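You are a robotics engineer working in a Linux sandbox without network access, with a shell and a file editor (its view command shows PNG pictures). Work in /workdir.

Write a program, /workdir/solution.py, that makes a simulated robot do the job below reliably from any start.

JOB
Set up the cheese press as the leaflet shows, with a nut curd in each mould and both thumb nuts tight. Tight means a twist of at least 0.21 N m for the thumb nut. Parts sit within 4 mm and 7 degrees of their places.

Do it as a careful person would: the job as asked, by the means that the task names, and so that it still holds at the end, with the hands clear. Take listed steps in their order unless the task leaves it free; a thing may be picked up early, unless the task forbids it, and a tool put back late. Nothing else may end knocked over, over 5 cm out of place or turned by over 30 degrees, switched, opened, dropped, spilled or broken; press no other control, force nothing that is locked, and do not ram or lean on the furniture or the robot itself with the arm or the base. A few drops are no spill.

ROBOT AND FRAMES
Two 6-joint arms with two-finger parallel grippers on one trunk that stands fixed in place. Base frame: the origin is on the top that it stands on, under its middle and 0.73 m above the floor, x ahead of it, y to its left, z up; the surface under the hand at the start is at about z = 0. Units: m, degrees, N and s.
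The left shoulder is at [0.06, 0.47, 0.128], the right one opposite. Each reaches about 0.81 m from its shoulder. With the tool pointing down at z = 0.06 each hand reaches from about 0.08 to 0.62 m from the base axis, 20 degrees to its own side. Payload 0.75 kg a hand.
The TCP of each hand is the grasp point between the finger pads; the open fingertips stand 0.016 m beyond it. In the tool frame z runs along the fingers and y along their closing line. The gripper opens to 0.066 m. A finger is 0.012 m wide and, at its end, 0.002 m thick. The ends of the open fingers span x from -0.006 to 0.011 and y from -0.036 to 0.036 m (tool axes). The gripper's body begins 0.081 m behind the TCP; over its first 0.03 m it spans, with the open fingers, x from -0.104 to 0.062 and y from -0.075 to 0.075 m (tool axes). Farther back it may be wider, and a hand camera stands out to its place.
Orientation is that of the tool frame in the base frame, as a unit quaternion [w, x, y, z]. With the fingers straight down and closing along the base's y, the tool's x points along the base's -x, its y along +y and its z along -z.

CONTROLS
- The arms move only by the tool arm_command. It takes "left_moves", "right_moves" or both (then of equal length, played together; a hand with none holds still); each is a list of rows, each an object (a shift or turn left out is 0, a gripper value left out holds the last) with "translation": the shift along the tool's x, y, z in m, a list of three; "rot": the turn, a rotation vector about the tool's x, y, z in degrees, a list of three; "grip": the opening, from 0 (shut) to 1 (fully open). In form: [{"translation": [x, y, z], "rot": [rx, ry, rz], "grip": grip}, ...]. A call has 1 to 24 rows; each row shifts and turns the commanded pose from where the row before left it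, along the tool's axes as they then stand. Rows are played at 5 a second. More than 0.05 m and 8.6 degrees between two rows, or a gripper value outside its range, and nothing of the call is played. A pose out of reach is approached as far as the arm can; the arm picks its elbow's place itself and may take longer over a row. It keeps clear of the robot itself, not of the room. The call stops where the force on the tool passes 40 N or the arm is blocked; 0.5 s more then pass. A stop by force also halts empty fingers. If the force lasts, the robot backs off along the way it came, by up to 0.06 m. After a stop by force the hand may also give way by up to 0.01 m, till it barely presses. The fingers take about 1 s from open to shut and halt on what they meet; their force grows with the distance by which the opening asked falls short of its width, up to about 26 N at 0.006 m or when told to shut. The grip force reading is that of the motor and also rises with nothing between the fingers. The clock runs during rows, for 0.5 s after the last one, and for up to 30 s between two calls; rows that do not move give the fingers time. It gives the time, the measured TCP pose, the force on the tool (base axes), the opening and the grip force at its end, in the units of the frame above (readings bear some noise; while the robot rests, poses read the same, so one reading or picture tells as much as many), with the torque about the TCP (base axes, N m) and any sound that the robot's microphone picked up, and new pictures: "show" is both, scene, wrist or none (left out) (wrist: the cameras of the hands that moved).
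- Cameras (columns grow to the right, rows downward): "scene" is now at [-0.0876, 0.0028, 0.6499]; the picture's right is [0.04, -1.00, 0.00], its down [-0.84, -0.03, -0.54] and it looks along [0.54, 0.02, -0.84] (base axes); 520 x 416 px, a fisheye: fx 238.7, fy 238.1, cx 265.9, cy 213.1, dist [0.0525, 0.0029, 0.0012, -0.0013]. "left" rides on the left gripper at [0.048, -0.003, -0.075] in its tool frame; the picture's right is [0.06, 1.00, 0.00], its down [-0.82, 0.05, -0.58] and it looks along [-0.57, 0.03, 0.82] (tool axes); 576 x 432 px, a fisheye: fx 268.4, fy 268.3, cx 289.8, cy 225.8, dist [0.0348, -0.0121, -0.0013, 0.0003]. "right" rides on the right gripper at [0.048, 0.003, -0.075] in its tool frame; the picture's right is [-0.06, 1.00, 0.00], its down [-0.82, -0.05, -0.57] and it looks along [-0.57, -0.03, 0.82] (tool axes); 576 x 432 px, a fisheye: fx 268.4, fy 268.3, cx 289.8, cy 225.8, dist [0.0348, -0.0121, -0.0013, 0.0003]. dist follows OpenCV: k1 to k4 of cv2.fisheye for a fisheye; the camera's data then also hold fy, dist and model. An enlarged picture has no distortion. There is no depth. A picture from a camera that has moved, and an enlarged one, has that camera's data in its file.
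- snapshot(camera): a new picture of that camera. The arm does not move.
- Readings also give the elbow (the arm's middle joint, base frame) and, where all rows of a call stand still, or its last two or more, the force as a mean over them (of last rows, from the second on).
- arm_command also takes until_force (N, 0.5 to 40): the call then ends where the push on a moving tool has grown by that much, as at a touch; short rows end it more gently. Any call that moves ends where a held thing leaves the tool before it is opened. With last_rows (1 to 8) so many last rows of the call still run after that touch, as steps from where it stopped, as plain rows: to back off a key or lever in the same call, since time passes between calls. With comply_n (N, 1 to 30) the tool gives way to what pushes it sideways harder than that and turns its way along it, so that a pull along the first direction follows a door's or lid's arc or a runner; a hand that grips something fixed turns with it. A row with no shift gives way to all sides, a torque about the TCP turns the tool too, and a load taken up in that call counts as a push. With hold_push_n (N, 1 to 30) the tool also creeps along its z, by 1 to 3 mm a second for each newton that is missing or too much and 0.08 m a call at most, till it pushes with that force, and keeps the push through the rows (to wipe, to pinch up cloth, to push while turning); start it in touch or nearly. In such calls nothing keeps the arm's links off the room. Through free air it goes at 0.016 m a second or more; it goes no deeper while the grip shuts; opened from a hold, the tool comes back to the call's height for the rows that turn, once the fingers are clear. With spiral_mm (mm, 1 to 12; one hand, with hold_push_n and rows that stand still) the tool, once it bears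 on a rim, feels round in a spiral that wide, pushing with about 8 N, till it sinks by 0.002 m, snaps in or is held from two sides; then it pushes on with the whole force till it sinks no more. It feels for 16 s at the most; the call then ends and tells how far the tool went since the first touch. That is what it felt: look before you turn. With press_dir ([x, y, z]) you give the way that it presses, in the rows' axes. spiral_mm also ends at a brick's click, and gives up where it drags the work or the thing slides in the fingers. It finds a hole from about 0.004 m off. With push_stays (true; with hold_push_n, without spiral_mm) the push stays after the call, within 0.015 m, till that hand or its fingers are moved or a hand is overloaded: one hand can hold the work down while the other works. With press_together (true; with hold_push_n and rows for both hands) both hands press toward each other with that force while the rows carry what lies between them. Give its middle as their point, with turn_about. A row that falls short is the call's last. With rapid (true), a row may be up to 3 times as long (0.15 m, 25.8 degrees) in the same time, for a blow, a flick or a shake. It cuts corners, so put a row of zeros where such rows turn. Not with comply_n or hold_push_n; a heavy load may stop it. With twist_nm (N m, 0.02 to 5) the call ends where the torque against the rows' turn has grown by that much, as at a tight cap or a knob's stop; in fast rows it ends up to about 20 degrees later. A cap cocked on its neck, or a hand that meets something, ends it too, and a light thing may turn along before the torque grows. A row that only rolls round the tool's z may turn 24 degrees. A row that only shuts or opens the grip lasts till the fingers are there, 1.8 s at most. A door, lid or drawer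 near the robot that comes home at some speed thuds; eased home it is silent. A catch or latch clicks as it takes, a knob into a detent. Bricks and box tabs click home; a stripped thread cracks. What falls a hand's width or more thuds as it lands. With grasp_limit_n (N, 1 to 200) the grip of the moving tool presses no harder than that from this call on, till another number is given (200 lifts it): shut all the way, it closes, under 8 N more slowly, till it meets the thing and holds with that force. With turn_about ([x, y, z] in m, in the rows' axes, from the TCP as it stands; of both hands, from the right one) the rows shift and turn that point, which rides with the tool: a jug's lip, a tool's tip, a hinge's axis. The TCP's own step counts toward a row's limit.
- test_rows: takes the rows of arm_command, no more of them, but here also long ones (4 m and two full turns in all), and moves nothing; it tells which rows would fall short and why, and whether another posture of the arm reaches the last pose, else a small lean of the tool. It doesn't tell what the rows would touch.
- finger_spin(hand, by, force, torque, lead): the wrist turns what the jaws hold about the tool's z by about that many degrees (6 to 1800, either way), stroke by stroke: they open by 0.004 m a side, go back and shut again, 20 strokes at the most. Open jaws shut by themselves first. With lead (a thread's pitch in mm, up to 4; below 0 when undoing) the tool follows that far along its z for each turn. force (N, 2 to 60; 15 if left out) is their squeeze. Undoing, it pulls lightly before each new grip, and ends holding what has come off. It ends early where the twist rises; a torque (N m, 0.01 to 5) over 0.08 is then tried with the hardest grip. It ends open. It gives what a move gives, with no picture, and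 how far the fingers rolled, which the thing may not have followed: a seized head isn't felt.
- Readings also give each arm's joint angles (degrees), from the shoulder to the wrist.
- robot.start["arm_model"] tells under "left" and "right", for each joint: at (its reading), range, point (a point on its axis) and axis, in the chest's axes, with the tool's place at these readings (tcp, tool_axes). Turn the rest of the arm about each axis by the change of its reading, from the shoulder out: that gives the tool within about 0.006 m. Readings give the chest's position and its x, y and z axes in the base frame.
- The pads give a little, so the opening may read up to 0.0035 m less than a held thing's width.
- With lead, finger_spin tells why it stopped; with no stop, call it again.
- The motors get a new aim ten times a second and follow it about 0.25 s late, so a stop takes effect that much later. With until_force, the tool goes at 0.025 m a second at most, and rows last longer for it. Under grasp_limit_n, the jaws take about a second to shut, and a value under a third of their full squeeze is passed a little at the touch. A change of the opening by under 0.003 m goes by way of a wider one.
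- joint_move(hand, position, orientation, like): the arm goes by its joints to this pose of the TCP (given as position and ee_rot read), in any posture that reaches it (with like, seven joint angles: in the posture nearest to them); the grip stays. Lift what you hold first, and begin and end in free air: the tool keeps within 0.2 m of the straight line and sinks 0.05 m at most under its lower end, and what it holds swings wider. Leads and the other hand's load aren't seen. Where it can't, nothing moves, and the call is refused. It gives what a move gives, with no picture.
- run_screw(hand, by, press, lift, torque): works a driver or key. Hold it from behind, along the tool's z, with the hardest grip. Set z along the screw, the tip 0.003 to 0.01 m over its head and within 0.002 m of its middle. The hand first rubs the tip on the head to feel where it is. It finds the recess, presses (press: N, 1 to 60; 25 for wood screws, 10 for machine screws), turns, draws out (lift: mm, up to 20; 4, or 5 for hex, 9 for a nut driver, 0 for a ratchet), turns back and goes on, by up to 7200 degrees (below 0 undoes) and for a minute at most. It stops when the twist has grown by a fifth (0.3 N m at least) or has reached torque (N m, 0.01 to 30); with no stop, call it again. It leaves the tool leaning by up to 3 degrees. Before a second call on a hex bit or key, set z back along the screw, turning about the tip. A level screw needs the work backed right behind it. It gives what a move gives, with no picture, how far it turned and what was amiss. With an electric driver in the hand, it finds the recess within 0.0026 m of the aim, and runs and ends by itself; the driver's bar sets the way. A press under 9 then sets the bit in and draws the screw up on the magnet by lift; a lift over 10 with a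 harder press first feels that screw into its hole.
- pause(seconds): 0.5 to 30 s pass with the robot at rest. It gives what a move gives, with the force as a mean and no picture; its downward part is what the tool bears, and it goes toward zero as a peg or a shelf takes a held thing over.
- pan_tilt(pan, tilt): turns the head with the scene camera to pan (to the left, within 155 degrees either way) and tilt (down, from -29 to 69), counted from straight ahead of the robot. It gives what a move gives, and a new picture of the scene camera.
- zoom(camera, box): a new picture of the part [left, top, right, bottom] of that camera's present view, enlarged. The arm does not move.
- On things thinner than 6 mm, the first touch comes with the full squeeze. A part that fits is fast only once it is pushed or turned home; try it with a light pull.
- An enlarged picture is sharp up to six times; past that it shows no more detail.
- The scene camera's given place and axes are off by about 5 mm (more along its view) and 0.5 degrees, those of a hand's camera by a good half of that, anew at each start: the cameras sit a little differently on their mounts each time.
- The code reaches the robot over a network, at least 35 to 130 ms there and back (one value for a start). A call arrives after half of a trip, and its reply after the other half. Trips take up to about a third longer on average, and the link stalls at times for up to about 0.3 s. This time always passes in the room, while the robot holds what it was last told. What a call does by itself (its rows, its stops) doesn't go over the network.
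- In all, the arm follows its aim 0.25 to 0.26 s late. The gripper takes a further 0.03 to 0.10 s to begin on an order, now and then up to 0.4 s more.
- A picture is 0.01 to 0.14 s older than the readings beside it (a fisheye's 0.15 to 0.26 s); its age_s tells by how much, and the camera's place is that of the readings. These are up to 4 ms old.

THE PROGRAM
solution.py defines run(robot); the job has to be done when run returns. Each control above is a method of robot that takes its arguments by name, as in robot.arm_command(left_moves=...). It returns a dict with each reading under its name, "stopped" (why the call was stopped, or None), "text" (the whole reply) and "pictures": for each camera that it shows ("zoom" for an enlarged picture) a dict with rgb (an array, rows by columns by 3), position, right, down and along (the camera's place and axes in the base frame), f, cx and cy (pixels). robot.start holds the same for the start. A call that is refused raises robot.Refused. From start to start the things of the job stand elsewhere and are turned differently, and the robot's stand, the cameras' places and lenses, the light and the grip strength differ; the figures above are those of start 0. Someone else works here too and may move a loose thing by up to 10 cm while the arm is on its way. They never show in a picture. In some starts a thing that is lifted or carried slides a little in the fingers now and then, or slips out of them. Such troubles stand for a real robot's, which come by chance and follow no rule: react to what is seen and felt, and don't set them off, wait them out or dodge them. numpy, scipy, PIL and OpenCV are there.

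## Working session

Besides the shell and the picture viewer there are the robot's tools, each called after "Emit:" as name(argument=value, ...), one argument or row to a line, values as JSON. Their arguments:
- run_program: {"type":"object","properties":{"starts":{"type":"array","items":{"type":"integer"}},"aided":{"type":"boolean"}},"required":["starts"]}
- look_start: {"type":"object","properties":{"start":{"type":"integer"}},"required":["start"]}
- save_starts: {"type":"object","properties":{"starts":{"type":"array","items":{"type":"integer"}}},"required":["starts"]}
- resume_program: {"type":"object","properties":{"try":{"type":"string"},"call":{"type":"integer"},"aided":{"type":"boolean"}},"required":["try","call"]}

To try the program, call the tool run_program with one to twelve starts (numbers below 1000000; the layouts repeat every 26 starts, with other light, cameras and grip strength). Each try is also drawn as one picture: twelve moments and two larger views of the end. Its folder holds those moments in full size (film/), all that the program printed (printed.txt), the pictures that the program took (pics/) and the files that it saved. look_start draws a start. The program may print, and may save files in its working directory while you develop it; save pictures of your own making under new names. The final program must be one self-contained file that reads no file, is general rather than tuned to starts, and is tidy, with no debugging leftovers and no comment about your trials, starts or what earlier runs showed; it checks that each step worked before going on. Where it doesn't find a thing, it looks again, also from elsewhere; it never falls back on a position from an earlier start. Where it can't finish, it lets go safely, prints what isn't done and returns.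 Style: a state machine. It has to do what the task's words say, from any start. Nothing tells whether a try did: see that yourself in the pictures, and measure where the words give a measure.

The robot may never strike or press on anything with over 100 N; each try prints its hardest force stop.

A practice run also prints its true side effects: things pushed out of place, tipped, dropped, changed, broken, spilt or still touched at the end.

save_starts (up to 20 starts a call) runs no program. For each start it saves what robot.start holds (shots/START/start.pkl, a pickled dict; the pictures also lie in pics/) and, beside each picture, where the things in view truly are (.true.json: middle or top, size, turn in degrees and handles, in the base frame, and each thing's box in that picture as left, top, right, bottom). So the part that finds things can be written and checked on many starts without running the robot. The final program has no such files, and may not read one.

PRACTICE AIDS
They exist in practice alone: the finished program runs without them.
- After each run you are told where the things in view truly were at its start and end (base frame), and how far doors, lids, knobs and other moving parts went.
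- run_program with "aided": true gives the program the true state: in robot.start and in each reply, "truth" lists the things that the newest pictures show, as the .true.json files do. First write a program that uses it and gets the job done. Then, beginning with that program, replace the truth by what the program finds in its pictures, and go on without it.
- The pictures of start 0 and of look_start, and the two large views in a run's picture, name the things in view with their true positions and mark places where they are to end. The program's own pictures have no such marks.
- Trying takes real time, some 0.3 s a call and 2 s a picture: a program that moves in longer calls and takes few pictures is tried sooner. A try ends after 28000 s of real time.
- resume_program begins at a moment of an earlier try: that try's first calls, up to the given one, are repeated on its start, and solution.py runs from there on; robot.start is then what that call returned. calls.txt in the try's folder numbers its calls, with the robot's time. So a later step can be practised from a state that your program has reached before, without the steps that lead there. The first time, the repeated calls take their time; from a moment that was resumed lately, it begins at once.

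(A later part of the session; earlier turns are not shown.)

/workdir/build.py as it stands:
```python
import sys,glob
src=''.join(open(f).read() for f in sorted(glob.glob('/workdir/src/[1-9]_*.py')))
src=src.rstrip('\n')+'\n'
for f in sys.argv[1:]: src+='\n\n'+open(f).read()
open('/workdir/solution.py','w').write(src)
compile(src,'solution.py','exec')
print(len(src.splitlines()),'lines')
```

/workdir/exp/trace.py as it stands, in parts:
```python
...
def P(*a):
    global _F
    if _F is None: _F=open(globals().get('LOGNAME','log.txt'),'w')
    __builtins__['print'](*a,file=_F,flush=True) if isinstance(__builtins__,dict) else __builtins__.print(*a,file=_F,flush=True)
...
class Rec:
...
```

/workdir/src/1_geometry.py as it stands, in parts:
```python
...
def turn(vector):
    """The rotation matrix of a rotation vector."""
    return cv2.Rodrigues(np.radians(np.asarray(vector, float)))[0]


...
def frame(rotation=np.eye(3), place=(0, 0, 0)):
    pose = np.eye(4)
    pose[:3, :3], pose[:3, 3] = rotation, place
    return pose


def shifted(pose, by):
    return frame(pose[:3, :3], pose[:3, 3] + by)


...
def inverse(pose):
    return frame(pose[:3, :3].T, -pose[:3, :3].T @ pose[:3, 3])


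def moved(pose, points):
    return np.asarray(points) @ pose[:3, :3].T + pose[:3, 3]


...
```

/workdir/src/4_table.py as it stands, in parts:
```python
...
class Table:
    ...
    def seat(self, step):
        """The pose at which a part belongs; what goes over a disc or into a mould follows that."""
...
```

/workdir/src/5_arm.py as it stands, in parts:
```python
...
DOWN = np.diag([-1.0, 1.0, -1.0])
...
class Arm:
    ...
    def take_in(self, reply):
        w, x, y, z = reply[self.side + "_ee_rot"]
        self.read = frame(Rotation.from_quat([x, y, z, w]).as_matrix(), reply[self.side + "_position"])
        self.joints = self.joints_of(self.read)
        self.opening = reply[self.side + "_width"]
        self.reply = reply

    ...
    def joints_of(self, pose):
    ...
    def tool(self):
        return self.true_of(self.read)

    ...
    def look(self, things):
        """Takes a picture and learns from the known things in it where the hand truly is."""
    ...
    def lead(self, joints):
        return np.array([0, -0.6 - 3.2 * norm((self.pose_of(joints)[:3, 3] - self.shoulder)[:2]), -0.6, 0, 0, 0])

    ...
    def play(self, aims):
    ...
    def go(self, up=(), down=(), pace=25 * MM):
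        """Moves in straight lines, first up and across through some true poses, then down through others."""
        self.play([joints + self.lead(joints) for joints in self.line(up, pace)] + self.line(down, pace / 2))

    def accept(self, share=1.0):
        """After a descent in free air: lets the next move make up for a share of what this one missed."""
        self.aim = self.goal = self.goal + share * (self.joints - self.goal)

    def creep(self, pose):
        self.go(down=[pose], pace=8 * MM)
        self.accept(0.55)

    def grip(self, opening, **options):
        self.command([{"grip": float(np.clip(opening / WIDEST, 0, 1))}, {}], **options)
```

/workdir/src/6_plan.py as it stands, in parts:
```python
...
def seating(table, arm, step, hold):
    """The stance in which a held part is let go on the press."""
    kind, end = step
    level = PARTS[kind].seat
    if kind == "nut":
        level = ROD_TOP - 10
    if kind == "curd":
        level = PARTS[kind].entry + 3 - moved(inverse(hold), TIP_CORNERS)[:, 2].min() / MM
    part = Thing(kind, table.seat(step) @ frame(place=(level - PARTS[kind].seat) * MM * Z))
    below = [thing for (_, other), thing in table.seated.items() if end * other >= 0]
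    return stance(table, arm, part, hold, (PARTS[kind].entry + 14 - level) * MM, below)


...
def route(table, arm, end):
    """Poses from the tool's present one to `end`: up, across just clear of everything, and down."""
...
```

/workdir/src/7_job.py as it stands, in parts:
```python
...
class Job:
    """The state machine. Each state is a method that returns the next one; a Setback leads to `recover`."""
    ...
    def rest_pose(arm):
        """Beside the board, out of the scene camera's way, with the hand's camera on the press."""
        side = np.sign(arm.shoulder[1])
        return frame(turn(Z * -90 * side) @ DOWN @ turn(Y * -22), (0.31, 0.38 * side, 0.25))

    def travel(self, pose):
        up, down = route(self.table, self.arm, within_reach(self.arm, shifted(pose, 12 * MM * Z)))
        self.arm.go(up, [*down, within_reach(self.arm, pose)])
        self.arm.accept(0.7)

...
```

```bash
cd /workdir; grep -v '^      align\|   part' runs/017_start5/log.txt | sed 's/array//g; s/  */ /g' | cut -c1-260
```

```text
[0 570s] begin
 truth base moved [0. 0. 0.] -90.0 ['spring [ 99. 1. 102.] 0', 'bar [ 0. 0. 90.] 0']
[10 584s] choose
== nut ('nut', -1) left cost -0.7 at [506. 329. 10.] tilt 0 pitch 0 x 3 spot None
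[10 584s] reach
[19 597s] grasp
 held 22 w 30.2 [ 1.1 0.1 19.3] [ 1.3 -0.2] all:0.81/81[-0.1,0.9,0.3] nut:0.58/78[0.,-1.1,-0.9]
[22 600s] carry
[24 608s] align
 meas 25 rel [-3.4 0.6 32. ] tilt [2.1 0.6] miss 3.5 held [ 1.9 -0.3 19.7] all:0.87/182[-1.9,-1.6,-2.1] nut:0.61/77[-0.7,0.4,-0.4] press:0.84/148[-0.2,-0.1,-0.6]
 meas 27 rel [ 0.4 0.5 19.3] tilt [1.2 0.4] miss 0.7 held [ 1.5 -0.3 20.1] all:0.86/187[0.4,-0.3,-0.6] nut:0.59/77[0.2,-0.3,-0.4] press:0.83/166[-0.1,-0.1,-0.3]
[27 609s] lower
 lower rel [ 1. 0.4 18.3] tilt [1. 0.2] F [4.6, -6.4, 1.4]
 lower rel [ 0.8 0.1 15.6] tilt [1. 0.2] F [4.3, -5.3, 3.3]
 lower rel [ 1. 0.1 15.3] tilt [0.8 0.2] F [2.1, -3.6, 2.4]
 lower rel [ 1.4 0. 13.6] tilt [0.8 0.2] F [1.8, -3.2, 4.8]
 lower rel [ 1.2 0.1 12.1] tilt [0.8 0.2] F [1.1, -2.7, 3.6]
 lower rel [ 0.9 -0. 9.5] tilt [0.8 0.2] F [1.1, -3.4, 2.3]
[33 615s] tighten
[33 615s] release
 nut h [133. 123.1] 0.61 0.48 tool [ 1.4 0. 66.1] [ 0.4 -0.8] [(([305., -10., 83.]), -90.0, 0), (([305., -10., 106.]), -90.0, 0), (([305., 90., 152.]), 163.0, 0)]
 nut h [134.9 133.4] 0.68 0.37 tool [-0.8 -0.7 51.2] [ 0.1 -0.4] [(([305., -10., 83.]), -90.0, 0), (([305., -10., 106.]), -90.0, 0), (([305., 90., 152.]), 163.0, 0)]
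 nut h [134.8 135.2] 0.63 0.26 tool [-1. -0.4 41.4] [-0.1 -0.2] [(([305., -10., 83.]), -90.0, 0), (([305., -10., 106.]), -90.0, 0), (([305., 90., 152.]), 163.0, 0)]
 nut h [134.9 136.9] 0.58 0.25 tool [ 0.5 0.8 29.5] [-0.1 -0.3] [(([305., -10., 83.]), -90.0, 0), (([305., -10., 106.]), -90.0, 0), (([305., 90., 152.]), 163.0, 0)]
 nut h [135.2 134.7] 0.54 0.17 tool [-0.4 -0.2 16.2] [ 0.1 -0.1] [(([305., -10., 83.]), -90.0, 0), (([305., -10., 106.]), -90.0, 0), (([305., 90., 152.]), 163.0, 0)]
 nut h [135.3 135.9] 0.59 0.21 tool [ 0.1 0.1 10.3] [0. 0.] [(([305., -10., 83.]), -90.0, 0), (([305., -10., 106.]), -90.0, 0), (([305., 90., 152.]), 163.0, 0)]
 nut h [135.3 137.4] 0.55 0.27 tool [0.4 0.3 8.6] [0. 0.2] [(([305., -10., 83.]), -90.0, 0), (([305., -10., 106.]), -90.0, 0), (([305., 90., 152.]), 163.0, 0)]
 stroke 278.9 0.0252 [0.1, 0.14, 0.01] [1.4, -2.5, -0.4] 641.8 None
 nut h [137.1 133.2] 0.31 0.21 tool [-1.3 -0.7 5.2] [-0.5 0.3] [(([305., -10., 83.]), -90.0, 0), (([305., -10., 106.]), -90.0, 0), (([305., 90., 151.]), -116.0, 0)]
 stroke 278.2 0.0252 [-0.1, -0.01, 0.02] [-1.7, -0.3, 4.0] 649.9 None
 nut h [132.7 139. ] 0.41 0.21 tool [-0.1 -1.8 3.4] [-0.5 0.5] [(([305., -10., 83.]), -90.0, 0), (([305., -10., 106.]), -90.0, 0), (([305., 90., 150.]), -35.0, 0)]
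 stroke 278.4 0.0247 [-0.28, -0.13, 0.06] [-2.0, 4.8, -0.6] 658.1 None
 nut h [131.9 132.3] 0.5 0.19 tool [-1.1 -1.3 1.8] [-0.7 0.7] [(([305., -10., 83.]), -90.0, 0), (([305., -10., 106.]), -90.0, 0), (([305., 90., 149.]), 47.0, 0)]
 stroke 278.6 0.025 [0.04, 0.0, 0.03] [0.4, -1.0, 1.4] 666.5 None
 nut h [131. 129.6] 0.42 0.18 tool [-1.2 -1.4 0.5] [-0.7 0.7] [(([305., -10., 83.]), -90.0, 0), (([305., -10., 106.]), -90.0, 0), (([305., 90., 148.]), 127.0, 0)]
 stroke 278.7 0.0252 [0.08, -0.11, 0.05] [-0.8, 2.9, -0.3] 674.2 None
 nut h [130.1 129.8] 0.5 0.22 tool [-1. -1.2 -0.2] [-0.7 0.7] [(([305., -10., 83.]), -90.0, 0), (([305., -10., 106.]), -90.0, 0), (([305., 90., 147.]), -150.0, 0)]
 stroke 278.5 0.0245 [0.01, -0.13, 0.07] [-2.3, 2.1, -0.3] 682.2 None
 nut h [129.1 128.5] 0.47 0.22 tool [-1.6 -1.6 -1.1] [-0.7 1.2] [(([305., -10., 83.]), -90.0, 0), (([305., -10., 106.]), -90.0, 0), (([305., 90., 146.]), -70.0, 0)]
 stroke 278.3 0.0245 [0.03, -0.13, 0.09] [-1.7, 0.4, 0.5] 690.7 None
 nut h [128.3 126.7] 0.48 0.24 tool [-0.9 -1.2 -1.5] [-0.7 1.1] [(([305., -10., 83.]), -90.0, 0), (([305., -10., 106.]), -90.0, 0), (([305., 90., 145.]), 13.0, 0)]
 stroke 278.6 0.025 [0.37, -0.02, 0.05] [2.8, -5.7, 0.3] 699.2 None
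 nut h [127.3 126.4] 0.49 0.21 tool [-0.6 -1. -1.9] [-0.7 1. ] [(([305., -10., 83.]), -90.0, 0), (([305., -10., 106.]), -90.0, 0), (([305., 90., 144.]), 95.0, 0)]
 stroke 278.7 0.0252 [0.37, 0.04, 0.06] [2.1, -4.2, 0.2] 708.7 None
 nut h [126.4 124.2] 0.5 0.17 tool [-1.6 -0.9 -2. ] [-1. 1.1] [(([305., -10., 83.]), -90.0, 0), (([305., -10., 107.]), -90.0, 2), (([305., 90., 143.]), 176.0, 0)]
 released 113 [-99.5 -0.5 126.4] press:0.75/486[-0.3,0.,,0.,] nut:0.21/47[0.,-0.1,-1.9] all:0.61/323[-0.3,0.1,-0.,] press:0.62/222[-0.3,0.7,0.1] nut:0.50/64[-0.1,0.,-0.9] press:0.65/490[-0.5,0.2,-0.3] nut:0.17/47[-0.,-0.1,-3.,]
[113 723s] survey
 truth base moved [0. 0. 0.] -90.0 ['bar [ 0. 0. 91.] 2', 'nut [-100. 0. 125.] 0']
[114 724s] choose
== nut ('nut', 1) right cost 3.4 at [491. -49. 10.] tilt 0 pitch 15 x 5 spot None
[114 724s] reach
[124 739s] grasp
 held 127 w 30.2 [ 3.3 0.2 20.1] [-13.9 -0.5] all:0.76/67[0.2,-0.5,0.4] nut:0.57/62[-0.1,1.,-0.5]
[127 742s] carry
[128 746s] align
 meas 129 rel [ 0.3 0.1 33.7] tilt [ 1. -0.1] miss 0.3 held [ 3.6 0.2 20. ] all:0.72/253[0.3,-1.6,-1.9] nut:0.58/62[-0.2,-0.4,-0.,] press:0.66/248[-0.1,0.1,-0.3]
 meas 136 rel [-0.5 0.6 21.9] tilt [ 0.2 -0.1] miss 0.8 held [ 3.7 0.3 19.8] all:0.72/235[-0.4,0.1,-0.4] nut:0.57/63[-0.2,-0.1,0.2] press:0.66/236[-0.2,0.2,-0.1]
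[136 753s] lower
 lower rel [-0.1 0.5 19.9] tilt [ 0.1 -0. ] F [1.5, 1.9, 3.6]
 lower rel [-0.6 1. 17.9] tilt [ 0.3 -0.2] F [1.5, 2.2, 4.2]
 lower rel [-0.5 1. 16.4] tilt [ 0.2 -0.1] F [0.6, 1.2, 4.0]
 lower rel [-0.3 1. 14.3] tilt [ 0.3 -0.2] F [2.6, 2.8, 3.7]
 lower rel [-0.3 1.1 11. ] tilt [0.2 0.1] F [-1.0, -1.4, -0.5]
 lower rel [-0.2 1.1 10.1] tilt [0.1 0.2] F [-1.1, -1.7, 0.9]
[142 759s] tighten
[142 759s] release
 nut h [130.9 131.8] 0.67 0.57 tool [-1. -1.1 58.6] [-0.7 0.3] [(([305., -10., 83.]), -90.0, 0), (([305., -10., 107.]), -90.0, 2), (([305., 90., 143.]), 176.0, 0), (([ 305., -110., 151.]), 17.0, 0)]
 nut h [131.3 131.3] 0.64 0.59 tool [-0.2 0.3 48.5] [-0.1 -0. ] [(([305., -10., 83.]), -90.0, 0), (([305., -10., 107.]), -90.0, 2), (([305., 90., 143.]), 176.0, 0), (([ 305., -110., 151.]), 17.0, 0)]
 nut h [131.5 131.9] 0.65 0.57 tool [-0.3 0.3 42. ] [-0.2 -0.1] [(([305., -10., 83.]), -90.0, 0), (([305., -10., 107.]), -90.0, 2), (([305., 90., 143.]), 176.0, 0), (([ 305., -110., 151.]), 17.0, 0)]
 nut h [131.6 133.2] 0.51 0.6 tool [ 0.3 -0.3 27. ] [ 0.1 -0.1] [(([305., -10., 83.]), -90.0, 0), (([305., -10., 107.]), -90.0, 2), (([305., 90., 143.]), 176.0, 0), (([ 305., -110., 151.]), 17.0, 0)]
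 nut h [131.9 132.7] 0.53 0.54 tool [ 0.2 -0.7 16.7] [ 0.1 -0.1] [(([305., -10., 83.]), -90.0, 0), (([305., -10., 107.]), -90.0, 2), (([305., 90., 143.]), 176.0, 0), (([ 305., -110., 151.]), 17.0, 0)]
 nut h [131.9 132.4] 0.55 0.63 tool [-0.8 -0.1 9.5] [ 0.1 -0.1] [(([305., -10., 83.]), -90.0, 0), (([305., -10., 107.]), -90.0, 2), (([305., 90., 143.]), 176.0, 0), (([ 305., -110., 151.]), 17.0, 0)]
 nut h [132.1 131.9] 0.53 0.61 tool [-1.2 0.2 7.5] [ 0.2 -0.2] [(([305., -10., 83.]), -90.0, 0), (([305., -10., 107.]), -90.0, 2), (([305., 90., 143.]), 176.0, 0), (([ 305., -110., 151.]), 17.0, 0)]
 stroke 279.2 0.0254 [-0.01, -0.05, 0.04] [-0.9, -0.8, 2.8] 786.2 None
 nut h [129.7 130.7] 0.42 0.48 tool [0.2 0.3 3.9] [-0.2 -0.3] [(([305., -10., 83.]), -90.0, 0), (([305., -10., 107.]), -90.0, 2), (([305., 90., 143.]), 176.0, 0), (([ 305., -110., 150.]), 97.0, 0)]
 stroke 278.4 0.0252 [-0.09, 0.27, 0.02] [2.5, 2.9, 3.2] 795.0 None
 nut h [130. 130.3] 0.52 0.61 tool [-0. 0.1 2.1] [-0.2 -0.6] [(([305., -10., 83.]), -90.0, 0), (([305., -10., 107.]), -90.0, 2), (([305., 90., 143.]), 176.0, 0), (([ 305., -110., 149.]), 179.0, 0)]
 stroke 278.4 0.025 [-0.14, 0.31, -0.01] [1.9, 3.7, 0.2] 804.0 None
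 nut h [128.1 129.7] 0.41 0.58 tool [0.5 0.6 0.7] [-0.5 -0.7] [(([305., -10., 83.]), -90.0, 0), (([305., -10., 107.]), -90.0, 1), (([305., 90., 143.]), 176.0, 0), (([ 305., -110., 148.]), -101.0, 0)]
 TEXT 190 arm_command ['stopped in row 11 (right hand): the torque grew by the amount asked; the commanded pose is now the measured one']
 stroke 219.6 0.025 [-0.15, 0.05, -0.16] [0.1, 1.7, 1.0] 814.2 stopped in row 11 (right hand): the torque grew by the amount asked; the commanded pose is now the measured one
 curve 14.6 [0.14, 0.02, 0.07] [-1.2, -1.5, 0.9] [(([305., -10., 83.]), -90.0, 0), (([304., -10., 107.]), -90.0, 1), (([305., 90., 143.]), 176.0, 0), (([ 305., -110., 147.]), 27.0, 0)]
 curve 29.2 [0.15, -0.14, 0.06] [-2.6, -3.4, -0.5] 
 curve 44.4 [0.03, -0.01, 0.16] [-2.9, -1.5, -0.8] 
 curve 59.1 [-0.14, 0.22, 0.12] [0.4, 3.0, 0.7] [(([305., -10., 83.]), -90.0, 0), (([304., -10., 107.]), -90.0, 1), (([305., 90., 143.]), 176.0, 0), (([ 305., -110., 147.]), -13.0, 0)]
 curve 74.2 [-0.2, 0.17, 0.13] [0.9, 3.3, 0.7] 
 curve 89.2 [-0.24, 0.22, 0.19] [2.1, 3.3, 0.6] 
 curve 103.9 [-0.02, 0.25, 0.16] [2.2, 2.5, -0.5] [(([305., -10., 83.]), -90.0, 0), (([304., -10., 107.]), -90.0, 1), (([305., 90., 143.]), 176.0, 0), (([ 305., -110., 147.]), -57.0, 0)]
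 curve 118.9 [0.05, 0.25, 0.16] [1.4, 3.4, 0.8] 
 curve 134.1 [0.04, 0.18, 0.16] [2.1, 2.8, 0.3] 
 curve 148.7 [0.02, 0.02, 0.18] [0.2, 0.4, 0.1] [(([305., -10., 83.]), -90.0, 0), (([304., -10., 107.]), -90.0, 1), (([305., 90., 143.]), 176.0, 0), (([ 305., -110., 147.]), -102.0, 0)]
 curve 163.8 [-0.05, 0.07, 0.23] [2.9, 3.3, -0.5] 
 curve 178.9 [-0.19, 0.14, 0.16] [3.7, 5.5, 2.0] 
 curve 193.6 [-0.11, 0.09, 0.22] [4.2, 5.6, 2.5] [(([305., -10., 83.]), -90.0, 0), (([304., -10., 107.]), -90.0, 1), (([305., 90., 143.]), 176.0, 0), (([ 305., -110., 147.]), -144.0, 0)]
 curve 208.7 [0.07, 0.01, 0.22] [2.5, 1.7, 0.0] 
 curve 223.6 [0.16, -0.08, 0.24] [1.0, 0.5, 0.6] 
 curve 238.9 [0.27, -0.11, 0.29] [-0.9, -3.2, -0.2] [(([305., -10., 83.]), -90.0, 0), (([304., -10., 107.]), -90.0, 1), (([305., 90., 143.]), 177.0, 0), (([ 305., -110., 146.]), 172.0, 0)]
 back 236.4 [-0.18, 0.07, -0.05] [(([305., -10., 83.]), -90.0, 0), (([304., -10., 107.]), -90.0, 1), (([305., 90., 143.]), 177.0, 0), (([ 305., -110., 146.]), 174.0, 0)]
 back 232.8 [0.03, -0.07, -0.14] 
 back 228.7 [0.1, -0.03, -0.14] [(([305., -10., 83.]), -90.0, 0), (([304., -10., 107.]), -90.0, 1), (([305., 90., 143.]), 176.0, 0), (([ 305., -110., 146.]), 179.0, 0)]
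 back 224.7 [-0.25, 0.1, -0.07] 
 back 220.6 [0.03, 0.0, -0.12] [(([305., -10., 83.]), -90.0, 0), (([305., -10., 107.]), -90.0, 1), (([305., 90., 143.]), 176.0, 0), (([ 305., -110., 147.]), -174.0, 0)]
 back 216.6 [0.12, -0.05, -0.11] 
 back 212.7 [0.03, -0.06, -0.17] [(([305., -10., 83.]), -90.0, 0), (([305., -10., 107.]), -90.0, 1), (([305., 90., 143.]), 176.0, 0), (([ 305., -110., 147.]), -166.0, 0)]
 back 208.7 [0.12, -0.04, -0.13] 
 back 204.9 [0.14, -0.03, -0.15] [(([305., -10., 83.]), -90.0, 0), (([305., -10., 107.]), -90.0, 1), (([305., 90., 143.]), 176.0, 0), (([ 305., -110., 147.]), -158.0, 0)]
 back 200.8 [0.11, -0.07, -0.15] 
 nut h [127.4 128.5] 0.52 0.6 tool [ 0.2 1.4 -1.4] [-0.5 -0.7] [(([305., -10., 83.]), -90.0, 0), (([305., -10., 107.]), -90.0, 1), (([305., 90., 143.]), 176.0, 0), (([ 305., -110., 147.]), -155.0, 0)]
 TEXT 234 arm_command ['stopped in row 5 (right hand): the torque grew by the amount asked; the commanded pose is now the measured one']
 stroke 47.7 0.0247 [-0.25, 0.1, -0.29] [1.6, 2.3, 0.6] 856.2 stopped in row 5 (right hand): the torque grew by the amount asked; the commanded pose is now the measured one
 nut h [127.8 127.2] 0.51 0.63 tool [ 0.5 1.8 -1.9] [-0. -1.1] [(([305., -10., 83.]), -90.0, 0), (([305., -10., 107.]), -90.0, 1), (([305., 90., 143.]), 177.0, 0), (([ 305., -110., 146.]), 163.0, 0)]
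 nut h [127. 126.8] 0.46 0.61 tool [ 0.1 2. 68.8] [ 1.3 -1. ] [(([305., -10., 83.]), -90.0, 0), (([305., -10., 107.]), -90.0, 1), (([305., 90., 143.]), 177.0, 0), (([ 305., -110., 146.]), 163.0, 0)]
 nut h [127.1 128.3] 0.58 0.49 tool [-0.2 0. 50.9] [ 0.3 -0.1] [(([305., -10., 83.]), -90.0, 0), (([305., -10., 107.]), -90.0, 1), (([305., 90., 143.]), 177.0, 0), (([ 305., -110., 146.]), 163.0, 0)]
 nut h [126.4 129.1] 0.6 0.48 tool [ 0.8 -0.1 43.7] [ 0. -0.2] [(([305., -10., 83.]), -90.0, 0), (([305., -10., 107.]), -90.0, 1), (([305., 90., 143.]), 177.0, 0), (([ 305., -110., 146.]), 163.0, 0)]
 nut h [127.3 125.9] 0.54 0.4 tool [ 0.2 -0.5 28.6] [-0.2 -0.1] [(([305., -10., 83.]), -90.0, 0), (([305., -10., 107.]), -90.0, 1), (([305., 90., 143.]), 177.0, 0), (([ 305., -110., 146.]), 163.0, 0)]
 nut h [126.9 126.9] 0.57 0.25 tool [-0.5 -0.2 15.6] [-0.1 -0.3] [(([305., -10., 83.]), -90.0, 0), (([305., -10., 107.]), -90.0, 1), (([305., 90., 143.]), 177.0, 0), (([ 305., -110., 146.]), 163.0, 0)]
 nut h [126.7 129.7] 0.58 0.2 tool [-0.6 1. 11.6] [ 0.2 -0.1] [(([305., -10., 83.]), -90.0, 0), (([305., -10., 107.]), -90.0, 1), (([305., 90., 143.]), 177.0, 0), (([ 305., -110., 146.]), 163.0, 0)]
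 curve 13.9 [-0.03, 0.09, 0.19] [0.2, 1.0, 2.4] [(([305., -10., 83.]), -90.0, 0), (([305., -10., 107.]), -90.0, 1), (([305., 90., 143.]), 177.0, 0), (([ 305., -110., 146.]), 163.0, 0)]
 curve 28.9 [0.16, 0.08, 0.25] [1.2, -1.0, 5.4] 
 curve 44.1 [0.15, 0.07, 0.17] [2.3, -2.2, 2.3] 
 curve 58.8 [-0.05, -0.04, 0.23] [0.9, 1.4, -0.5] [(([305., -10., 83.]), -90.0, 0), (([305., -10., 107.]), -90.0, 1), (([305., 90., 143.]), 176.0, 0), (([ 305., -110., 146.]), 163.0, 0)]
 curve 73.8 [-0.05, -0.11, 0.24] [1.3, 1.4, 1.3] 
 curve 88.5 [0.08, 0.05, 0.3] [1.0, -2.0, -0.4] 
 nut h [125.6 127.4] 0.46 0.24 tool [-0.7 -1.3 2.7] [-0.6 0.6] [(([305., -10., 83.]), -90.0, 0), (([305., -10., 107.]), -90.0, 1), (([305., 90., 143.]), 176.0, 0), (([ 305., -110., 146.]), 163.0, 0)]
 curve 13.7 [0.01, 0.06, 0.18] [1.3, 1.8, -0.1] [(([305., -10., 83.]), -90.0, 0), (([305., -10., 107.]), -90.0, 1), (([305., 90., 143.]), 175.0, 0), (([ 305., -110., 146.]), 163.0, 0)]
 curve 29.2 [-0.02, 0.05, 0.1] [-1.0, 4.3, 0.6] 
 curve 43.9 [-0.12, -0.01, 0.23] [-0.2, 5.8, -0.2] 
 curve 58.5 [-0.17, -0.16, 0.31] [-0.7, 3.0, 0.0] [(([305., -10., 83.]), -90.0, 0), (([305., -10., 107.]), -90.0, 1), (([305., 90., 143.]), 173.0, 0), (([ 305., -110., 146.]), 163.0, 0)]
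 curve 73.9 [-0.11, -0.08, 0.21] [-0.5, 1.7, 0.8] 
 curve 88.5 [0.09, 0.04, 0.37] [0.3, 0.5, 0.5] 
 curve 103.5 [0.16, 0.08, 0.36] [3.5, -4.2, 0.0] [(([305., -10., 83.]), -90.0, 0), (([304., -10., 107.]), -90.0, 1), (([304., 90., 143.]), 172.0, 0), (([ 304., -110., 147.]), 164.0, 0)]
 curve 118.4 [-0.11, -0.07, 0.31] [0.9, 0.0, -0.4] 
 curve 134.0 [0.01, -0.11, 0.19] [0.0, -0.5, 2.3] 
 curve 148.4 [0.16, 0.05, 0.33] [1.6, -0.7, -0.9] [(([305., -10., 83.]), -90.0, 0), (([305., -10., 107.]), -90.0, 1), (([305., 90., 143.]), 171.0, 0), (([ 305., -110., 146.]), 164.0, 0)]
 curve 164.0 [-0.14, -0.14, 0.14] [-0.4, 1.7, -0.8] 
 curve 178.5 [-0.03, -0.19, 0.3] [-1.5, 1.4, 0.4] 
 curve 193.7 [-0.16, -0.04, 0.15] [-1.4, 0.1, -0.1] [(([305., -10., 83.]), -90.0, 0), (([305., -10., 107.]), -90.0, 1), (([305., 90., 143.]), 170.0, 0), (([ 305., -110., 146.]), 164.0, 0)]
 curve 207.8 [0.21, 0.12, 0.42] [1.2, -1.6, 1.1] 
 nut h [125.8 125.6] 0.5 0.22 tool [ 0.2 -1.2 -0.5] [-0.9 0.9] [(([305., -10., 83.]), -90.0, 0), (([305., -10., 107.]), -90.0, 1), (([305., 90., 143.]), 170.0, 0), (([ 305., -110., 146.]), 164.0, 0)]
 curve 12.7 [0.13, 0.17, 0.59] [1.0, -1.1, 5.4] [(([305., -10., 83.]), -90.0, 0), (([305., -10., 107.]), -90.0, 1), (([305., 90., 143.]), 169.0, 0), (([ 305., -110., 146.]), 164.0, 0)]
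 curve 28.8 [0.05, 0.13, 0.3] [0.3, -0.4, -0.1] 
 curve 43.3 [-0.09, -0.09, 0.46] [-0.1, 2.8, -0.1] 
 curve 58.6 [0.07, 0.04, 0.43] [3.5, 0.7, -0.5] [(([305., -10., 83.]), -90.0, 0), (([305., -10., 107.]), -90.0, 1), (([305., 90., 143.]), 169.0, 0), (([ 305., -110., 146.]), 164.0, 0)]
 curve 72.9 [0.05, 0.01, 0.59] [2.3, -2.0, -0.3] 
 curve 88.8 [-0.1, -0.01, 0.27] [4.3, -2.8, -0.8] 
 curve 103.4 [0.24, 0.03, 0.48] [3.0, -5.9, 0.3] [(([305., -10., 83.]), -90.0, 0), (([305., -10., 107.]), -90.0, 1), (([305., 90., 143.]), 166.0, 0), (([ 305., -110., 146.]), 164.0, 0)]
 curve 118.8 [-0.24, 0.06, 0.3] [1.7, -0.9, -3.1] 
 curve 133.2 [0.09, 0.13, 0.41] [3.4, -3.8, -0.6] 
 curve 148.7 [-0.11, -0.04, 0.28] [0.6, 1.9, 0.4] [(([305., -10., 83.]), -90.0, 0), (([305., -10., 107.]), -90.0, 1), (([305., 90., 143.]), 164.0, 0), (([ 305., -110., 146.]), 164.0, 0)]
 curve 163.4 [0.1, 0.19, 0.34] [1.8, -1.2, -1.6] 
 curve 178.7 [0.02, 0.13, 0.28] [1.5, -1.5, 1.9] 
 curve 193.5 [0.0, 0.08, 0.35] [1.1, -2.4, 0.3] [(([304., -10., 83.]), -90.0, 0), (([304., -10., 107.]), -90.0, 1), (([304., 90., 143.]), 164.0, 0), (([ 304., -110., 146.]), 164.0, 0)]
 curve 209.4 [0.09, 0.18, 0.21] [2.7, -2.3, -0.6] 
 curve 223.8 [-0.1, -0.04, 0.26] [-2.1, 3.1, -3.5] 
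 curve 238.6 [0.21, 0.21, 0.29] [1.5, -0.5, -2.2] [(([304., -10., 83.]), -90.0, 0), (([304., -10., 107.]), -90.0, 1), (([305., 90., 143.]), 162.0, 0), (([ 304., -110., 146.]), 164.0, 0)]
 curve 253.8 [-0.02, -0.08, 0.31] [-1.3, 0.4, -0.3] 
 curve 268.7 [0.17, 0.13, 0.32] [0.7, -0.5, -0.1] 
 nut h [125.6 127. ] 0.46 0.21 tool [-0.4 -1.5 -4.7] [-1.1 1.3] [(([305., -10., 83.]), -90.0, 0), (([305., -10., 107.]), -90.0, 1), (([305., 90., 143.]), 162.0, 0), (([ 304., -110., 146.]), 164.0, 0)]
 curve 14.2 [0.06, 0.1, 0.18] [2.9, -1.4, 0.3] [(([305., -10., 83.]), -90.0, 0), (([305., -10., 107.]), -90.0, 1), (([305., 90., 143.]), 162.0, 0), (([ 304., -110., 146.]), 164.0, 0)]
 curve 28.5 [0.12, 0.16, 0.34] [3.5, -0.1, -0.2] 
 curve 43.9 [-0.08, -0.08, 0.26] [-1.4, 4.2, -6.4] 
 curve 58.7 [-0.09, -0.09, 0.28] [1.0, -0.6, -0.4] [(([305., -10., 83.]), -90.0, 0), (([305., -10., 107.]), -90.0, 1), (([305., 90., 143.]), 161.0, 0), (([ 304., -110., 146.]), 164.0, 0)]
 curve 73.6 [0.13, 0.15, 0.3] [2.1, -1.7, -3.6] 
 curve 89.4 [-0.11, -0.04, 0.22] [-0.4, 1.8, -6.2] 
 curve 104.0 [0.1, 0.11, 0.21] [0.4, 0.6, -6.5] [(([304., -10., 83.]), -90.0, 0), (([304., -10., 107.]), -90.0, 1), (([304., 90., 143.]), 161.0, 0), (([ 304., -110., 147.]), 165.0, 0)]
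 curve 119.3 [-0.19, -0.05, 0.2] [0.2, 1.2, -5.2] 
 curve 134.1 [0.09, 0.15, 0.22] [2.9, -3.8, 0.5] 
 curve 148.8 [-0.18, -0.01, 0.27] [-0.1, 0.8, -1.9] [(([305., -10., 83.]), -90.0, 0), (([304., -10., 107.]), -90.0, 1), (([305., 90., 143.]), 160.0, 0), (([ 304., -110., 146.]), 165.0, 0)]
 curve 164.1 [0.03, 0.0, 0.23] [0.9, -1.7, -0.4] 
 curve 179.0 [-0.09, 0.04, 0.25] [-1.3, 2.1, -3.0] 
 curve 194.2 [0.23, 0.21, 0.15] [2.4, -3.4, -1.9] [(([305., -10., 83.]), -90.0, 0), (([304., -10., 107.]), -90.0, 1), (([305., 90., 143.]), 160.0, 0), (([ 304., -110., 146.]), 165.0, 0)]
 curve 208.9 [-0.16, -0.09, 0.25] [0.4, 0.1, -0.7] 
 curve 224.4 [-0.05, 0.01, 0.14] [-1.2, 0.6, -1.0] 
 curve 237.7 [0.19, 0.18, 0.51] [3.0, -2.7, 0.2] [(([305., -10., 83.]), -90.0, 0), (([304., -10., 107.]), -90.0, 1), (([305., 90., 143.]), 160.0, 1), (([ 304., -110., 146.]), 165.0, 0)]
 curve 254.3 [-0.04, -0.07, 0.19] [-1.0, 2.8, 0.5] 
 curve 267.2 [0.0, 0.05, 0.65] [-2.0, 2.3, -0.2] 
 nut h [125.9 126.6] 0.47 0.25 tool [ 0.1 0.2 -5.9] [-0.9 1.5] [(([305., -10., 83.]), -90.0, 0), (([304., -10., 107.]), -90.0, 1), (([305., 90., 143.]), 159.0, 1), (([ 304., -110., 146.]), 161.0, 0)]
 curve 14.6 [-0.19, -0.11, 0.07] [-0.1, 2.1, 0.9] [(([305., -10., 83.]), -90.0, 0), (([304., -10., 107.]), -90.0, 1), (([305., 90., 143.]), 159.0, 1), (([ 304., -110., 146.]), 162.0, 0)]
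 curve 27.4 [-0.07, -0.05, 0.58] [-2.7, 4.6, -4.8] 
 curve 44.4 [0.16, 0.05, 0.15] [2.7, -0.5, 0.7] 
 curve 57.3 [0.35, 0.26, 0.57] [3.3, -4.4, -3.2] [(([305., -10., 83.]), -90.0, 0), (([304., -10., 107.]), -90.0, 1), (([305., 90., 143.]), 158.0, 1), (([ 304., -110., 146.]), 162.0, 0)]
 curve 73.9 [0.17, 0.19, 0.24] [3.6, -2.7, -1.4] 
 curve 87.6 [0.24, 0.14, 0.52] [4.0, -7.4, 0.3] 
 curve 104.3 [0.08, 0.17, 0.16] [5.4, -6.3, -0.2] [(([305., -10., 83.]), -90.0, 0), (([304., -10., 107.]), -90.0, 1), (([305., 91., 143.]), 156.0, 1), (([ 304., -110., 146.]), 164.0, 0)]
 curve 117.7 [0.27, 0.11, 0.44] [4.8, -6.0, -3.8] 
 curve 134.0 [0.13, 0.17, 0.17] [2.4, -2.5, -0.9] 
 curve 147.8 [0.26, 0.02, 0.48] [3.6, -6.5, -1.4] [(([305., -10., 83.]), -90.0, 0), (([304., -10., 107.]), -90.0, 1), (([305., 91., 143.]), 156.0, 1), (([ 304., -109., 146.]), 164.0, 0)]
 curve 164.0 [0.24, 0.2, 0.15] [3.0, -2.1, -3.7] 
 curve 177.9 [0.14, 0.01, 0.45] [1.6, -3.0, -2.9] 
 curve 194.6 [0.27, 0.14, 0.04] [3.6, -4.9, -1.3] [(([304., -9., 83.]), -90.0, 0), (([304., -9., 106.]), -90.0, 1), (([305., 91., 143.]), 152.0, 0), (([ 304., -109., 146.]), 161.0, 0)]
 curve 209.5 [-0.13, -0.11, 0.03] [1.1, 0.3, -2.2] 
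 curve 224.5 [-0.03, -0.01, 0.05] [1.5, -1.7, -2.7] 
 curve 239.4 [0.06, -0.01, 0.12] [1.6, -1.7, -2.7] [(([304., -9., 83.]), -90.0, 0), (([304., -9., 106.]), -90.0, 1), (([304., 91., 143.]), 108.0, 0), (([ 304., -109., 146.]), 161.0, 0)]
 curve 254.1 [0.2, -0.15, 0.15] [0.6, -1.3, -1.9] 
 curve 269.1 [-0.03, -0.31, 0.18] [-0.2, -1.0, -1.5] 
 nut h [125.5 125.1] 0.45 0.26 tool [-0.3 -1.9 -6.4] [-1.2 1.6] [(([304., -9., 83.]), -90.0, 0), (([304., -10., 107.]), -90.0, 1), (([304., 91., 143.]), 80.0, 1), (([ 304., -109., 146.]), 160.0, 0)]
 curve 12.9 [0.14, 0.03, 0.49] [0.6, 1.0, -0.4] [(([304., -9., 83.]), -90.0, 0), (([304., -10., 107.]), -90.0, 1), (([304., 91., 143.]), 79.0, 1), (([ 304., -109., 146.]), 160.0, 0)]
 curve 29.2 [0.1, 0.14, 0.16] [2.3, -0.3, 0.8] 
 curve 42.7 [0.04, 0.05, 0.47] [-0.3, 1.4, -4.2] 
 curve 59.5 [0.23, 0.13, 0.08] [1.7, -0.3, -1.9] [(([304., -9., 83.]), -90.0, 0), (([304., -10., 107.]), -90.0, 1), (([305., 91., 143.]), 79.0, 1), (([ 304., -109., 146.]), 160.0, 0)]
 curve 72.7 [0.18, 0.08, 0.47] [2.8, -2.9, 0.1] 
 curve 88.7 [0.15, 0.15, 0.26] [2.1, -3.1, 0.4] 
 curve 102.7 [0.17, 0.1, 0.49] [3.3, -4.8, 0.6] [(([304., -9., 83.]), -90.0, 0), (([304., -10., 107.]), -90.0, 1), (([305., 91., 143.]), 79.0, 1), (([ 304., -109., 146.]), 160.0, 0)]
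 curve 119.4 [0.13, 0.12, 0.12] [4.4, -4.2, 0.4] 
 curve 132.7 [0.25, 0.09, 0.46] [2.4, -4.6, -0.3] 
 curve 149.3 [-0.1, 0.16, 0.09] [2.7, -2.0, -1.0] [(([304., -9., 83.]), -90.0, 0), (([304., -10., 107.]), -90.0, 1), (([305., 91., 143.]), 79.0, 1), (([ 304., -109., 146.]), 160.0, 0)]
 curve 162.9 [0.14, 0.09, 0.45] [3.3, -4.5, -1.5] 
 curve 179.3 [-0.13, -0.12, 0.04] [0.0, -0.7, -2.9] 
 curve 194.3 [-0.23, -0.3, 0.08] [-0.9, 0.0, -1.6] [(([304., -9., 83.]), -90.0, 0), (([304., -9., 106.]), -90.0, 1), (([304., 91., 142.]), 51.0, 0), (([ 304., -109., 146.]), 160.0, 0)]
 curve 209.2 [-0.26, -0.28, 0.12] [0.0, 0.4, -1.9] 
 curve 224.2 [-0.29, -0.27, 0.09] [-2.8, 2.5, -2.7] 
 curve 238.6 [0.35, 0.13, 0.37] [1.1, -2.7, -0.7] [(([304., -9., 83.]), -90.0, 0), (([304., -9., 106.]), -90.0, 1), (([304., 91., 142.]), 16.0, 0), (([ 304., -109., 146.]), 160.0, 0)]
 curve 252.9 [0.08, 0.05, 0.46] [-0.2, -1.7, 0.3] 
 curve 268.4 [0.18, 0.06, 0.36] [4.7, -6.1, 0.6] 
 nut h [125.5 125.1] 0.48 0.25 tool [-0.4 -2.1 -6.5] [-1.2 1.8] [(([304., -9., 83.]), -90.0, 0), (([304., -9., 107.]), -90.0, 1), (([304., 91., 143.]), 16.0, 1), (([ 304., -109., 147.]), 161.0, 0)]
 curve 13.4 [-0.03, -0.04, 0.32] [0.6, 0.7, 0.1] [(([304., -9., 83.]), -90.0, 0), (([304., -9., 107.]), -90.0, 1), (([304., 91., 143.]), 16.0, 1), (([ 304., -109., 147.]), 161.0, 0)]
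 curve 28.5 [0.15, 0.12, 0.37] [1.6, 2.0, 0.1] 
 curve 43.2 [-0.06, 0.06, 0.39] [-0.3, 2.6, -1.7] 
 curve 58.2 [0.15, 0.11, 0.35] [3.3, 0.6, -2.4] [(([304., -9., 83.]), -90.0, 0), (([304., -9., 107.]), -90.0, 1), (([304., 91., 143.]), 16.0, 1), (([ 304., -109., 147.]), 161.0, 0)]
 curve 72.8 [0.14, 0.11, 0.34] [3.3, -3.4, 0.1] 
 curve 88.3 [-0.13, -0.05, 0.33] [-0.6, 1.7, -0.5] 
 curve 103.0 [0.21, 0.21, 0.44] [4.5, -1.8, -3.8] [(([304., -9., 83.]), -90.0, 0), (([304., -9., 107.]), -90.0, 1), (([304., 91., 143.]), 16.0, 1), (([ 304., -109., 147.]), 161.0, 0)]
 curve 118.2 [-0.07, 0.04, 0.3] [-0.4, 0.4, 0.1] 
 curve 133.0 [0.13, 0.17, 0.39] [2.4, -2.3, -1.7] 
 curve 148.4 [0.07, 0.03, 0.33] [2.5, -2.5, -0.3] [(([304., -9., 83.]), -90.0, 0), (([304., -9., 107.]), -90.0, 1), (([304., 91., 143.]), 16.0, 1), (([ 304., -109., 147.]), 161.0, 0)]
 curve 163.0 [0.13, -0.01, 0.33] [2.1, -2.7, -2.1] 
 curve 178.7 [0.06, 0.07, 0.29] [0.9, -0.9, -0.5] 
 curve 193.1 [-0.03, -0.05, 0.33] [-1.7, 1.8, -5.5] [(([304., -9., 83.]), -90.0, 0), (([304., -9., 107.]), -90.0, 1), (([304., 91., 143.]), 16.0, 1), (([ 304., -109., 147.]), 161.0, 0)]
 curve 208.9 [0.05, -0.11, 0.17] [1.5, -1.6, -3.5] 
 curve 223.0 [-0.12, -0.13, 0.38] [-0.4, 1.9, -6.8] 
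 curve 238.3 [0.24, 0.15, 0.32] [2.2, -1.2, -1.1] [(([304., -9., 83.]), -90.0, 0), (([304., -9., 106.]), -90.0, 1), (([304., 91., 142.]), 16.0, 0), (([ 304., -109., 146.]), 161.0, 0)]
 curve 253.3 [0.0, -0.1, 0.43] [-2.0, 2.0, -0.7] 
 curve 268.3 [0.27, 0.08, 0.35] [1.5, -3.1, -0.2] 
 nut h [125.9 121.6] 0.47 0.26 tool [-0.1 -1.1 -6.5] [-1.2 1.7] [(([304., -9., 83.]), -90.0, 0), (([304., -9., 107.]), -90.0, 1), (([304., 91., 143.]), 17.0, 1), (([ 304., -109., 147.]), 160.0, 0)]
 released 452 [ 99.8 -0.4 127.8] press:0.68/498[-0.9,0.9,-1.1] nut:0.25/45[0.,-0.2,-0.4] all:0.64/327[-0.4,0.7,-0.1] press:0.66/226[-0.5,-0.3,-0.1] nut:0.47/109[0.2,-0.1,0.4] press:0.67/497[-1.,,1.2,-1.1] nut:0.26/48[-0.,-0.1,-3.9]
[452 1066s] survey
 truth base moved [-1. 1. 0.] -90.0 ['nut [-101. -1. 125.] 1', 'nut [ 99. -1. 129.] 0']
[453 1067s] choose
```

```bash
cd /workdir && cat > exp/nut.py <<'E'
def nut_truth(s,a):
    return ' '.join('%s(%d,%d,%d y%d t%d)'%(t['name'].split()[-1],*np.round(np.array(t['centre'])*1000),t['yaw'],t['tilt']) for t in s.robot.snapshot(camera=a.side)['truth'] if ('thumb' in t['name'] or 'bar' in t['name']) and t['centre'][2]>.05)
def where(s,a,end):
    return 'tool %s %s'%(moved(inverse(s.table.seat(('nut',end))),a.tool[:3,3])*1000,np.degrees(a.tool[:2,2]))
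def onto(s,a,end,z):
    T=s.table; seat=T.seat(('nut',end))
    tools=[seat@frame(turn(Z*y)@DOWN,Z*z) for y in range(0,360,5)]
    goal=min(tools,key=lambda t:abs(a.joints_of(t)[5]+140))
    a.grip(.046); s.plan=s.plan._replace(arm=a); s.travel(shifted(goal,Z*.04))
    for h in(.03,.02,.008,.002,0):
        a.look(T.things); a.creep(shifted(goal,Z*h))
    a.accept(); a.play([a.goal+.5*a.lead(a.goal)]); P('  onto',Rec.me.n,where(s,a,end),nut_truth(s,a))
def raw(s,a,rows,**k):
    r=s.robot.arm_command(**{a.side+'_moves':rows},**k); a.take_in(r); return r
def stroke(s,a,end,by):
    n=1+int(abs(by)/23.9)
    r=raw(s,a,[{'grip':0}]+[{'rot':[0,0,by/n]}]*n+[{},{},{}],grasp_limit_n=200); w=a.opening
    b=raw(s,a,[{'grip':.65}]+[{'rot':[0,0,-by/n]}]*n+[{'translation':[0,0,.00125*by/360]},{},{},{}])
    P('  stroke w',w,'T',r[a.side+'_torque'][2],'back',b[a.side+'_torque'][2],'F',r[a.side+'_wrist_force'],r[a.side+'_finger_force'],where(s,a,end))
def curve(s,a,end,lim,grip=0,N=18):
    raw(s,a,[{'grip':grip},{}],grasp_limit_n=200); tot=0; L=[]
    for k in range(N):
        r=raw(s,a,[{'rot':[0,0,15]},{},{},{},{}]); tot+=15; L.append('%.2f/%.1f'%(r[a.side+'_torque'][2],a.opening*1000))
        done=r[a.side+'_torque'][2]>lim
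        if done: break
    n=1+int(abs(tot)/23.9); raw(s,a,[{'grip':.65}]+[{'rot':[0,0,-tot/n]}]*n)
    P('  curve',Rec.me.n,tot,' '.join(L),where(s,a,end),nut_truth(s,a))
    return done
def off(s,a):
    a.accept(); a.go([shifted(a.tool,Z*.05)],pace=.01); a.go(*route(s.table,a,s.rest_pose(a)))
_rel=Job.release
def release(s):
    nxt=_rel(s); a=s.arm
    if s.kind=='nut' and s.plan.step:
        end=s.plan.step[1]; onto(s,a,end,.008+.018); both=not s.open_steps
        for k in range(8): stroke(s,a,end,265)
        P(nut_truth(s,a))
        if both:
            curve(s,a,end,1,.65,4)
            for k in range(4):
                if curve(s,a,end,.36): break
            a.play([a.goal]); off(s,a); a=[x for x in s.arms if x is not a][0]; onto(s,a,-end,.0185)
            for k in range(4):
                if curve(s,a,-end,.36): break
            for k in range(2):
                if curve(s,a,-end,.7): break
        a.play([a.goal]); off(s,a)
    return nxt
Job.release=release
E
sed -i 's/level = ROD_TOP - 10/level = ROD_TOP - 12/' src/6_plan.py; python3 build.py exp/nut.py exp/aid.py exp/trace.py
```

```text
1309 lines
```

Emit:
resume_program(
  try="015_start5",
  call=439,
  aided=true,
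)

```text
start 5: the program ran to its end; ended at 994 s after 241 calls; force stops 0; side effects: none; picture: runs/018_start5/film.png
truly, at the start (base frame, m): press base middle [0.305, -0.01, 0.083], turned -90.0 degrees; drain disc middle [0.192, 0.267, 0.015], turned 69.0 degrees; drain disc middle [0.194, -0.296, 0.015], turned 54.0 degrees; cheese mould middle [0.171, 0.165, 0.031], turned -23.0 degrees; cheese mould middle [0.192, -0.069, 0.035], turned -1.0 degrees; nut curd middle [0.43, 0.163, 0.024], turned -95.0 degrees; nut curd middle [0.435, -0.368, 0.024], turned 165.0 degrees; wooden follower middle [0.352, 0.294, 0.028], turned -120.0 degrees; wooden follower middle [0.281, -0.24, 0.028], turned -75.0 degrees; press spring middle [0.258, 0.363, 0.012], turned 88.0 degrees; press spring middle [0.269, -0.296, 0.022], turned 2.0 degrees; cross bar middle [0.425, -0.01, 0.016], turned -90.0 degrees; thumb nut middle [0.506, 0.329, 0.018], turned 129.0 degrees; thumb nut middle [0.491, -0.049, 0.018], turned 52.0 degrees; green prep board middle [0.35, -0.01, 0.005], turned -90.0 degrees; leaflet middle [0.623, -0.01, 0.133], turned -90.0 degrees
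truly, at the end (base frame, m): press base middle [0.327, -0.016, 0.083], turned -101.0 degrees; cheese mould middle [0.32, -0.055, 0.051], turned -154.0 degrees; cheese mould middle [0.336, 0.024, 0.051], turned -1.0 degrees; wooden follower middle [0.336, 0.024, 0.082], turned -121.0 degrees; wooden follower middle [0.32, -0.056, 0.082], turned -101.0 degrees; press spring middle [0.346, 0.082, 0.124], turned 68.0 degrees; press spring middle [0.309, -0.113, 0.124], turned -17.0 degrees; cross bar middle [0.328, -0.016, 0.106], turned -101.0 degrees; thumb nut middle [0.346, 0.082, 0.144], turned 65.0 degrees; thumb nut middle [0.309, -0.114, 0.144], turned 49.0 degrees; cream cloth middle [0.357, 0.5, 0.009], its own corners [[0.234, 0.405, 0.001], [0.241, 0.556, 0.001], [0.479, 0.601, 0.001], [0.478, 0.44, 0.001]], 43% lying open; red cloth middle [0.34, -0.514, 0.005], its own corners [[0.475, -0.444, 0.001], [0.468, -0.589, 0.001], [0.217, -0.615, 0.001], [0.21, -0.478, 0.001]], 56% lying open; green prep board middle [0.35, -0.011, 0.005], turned -90.0 degrees
```

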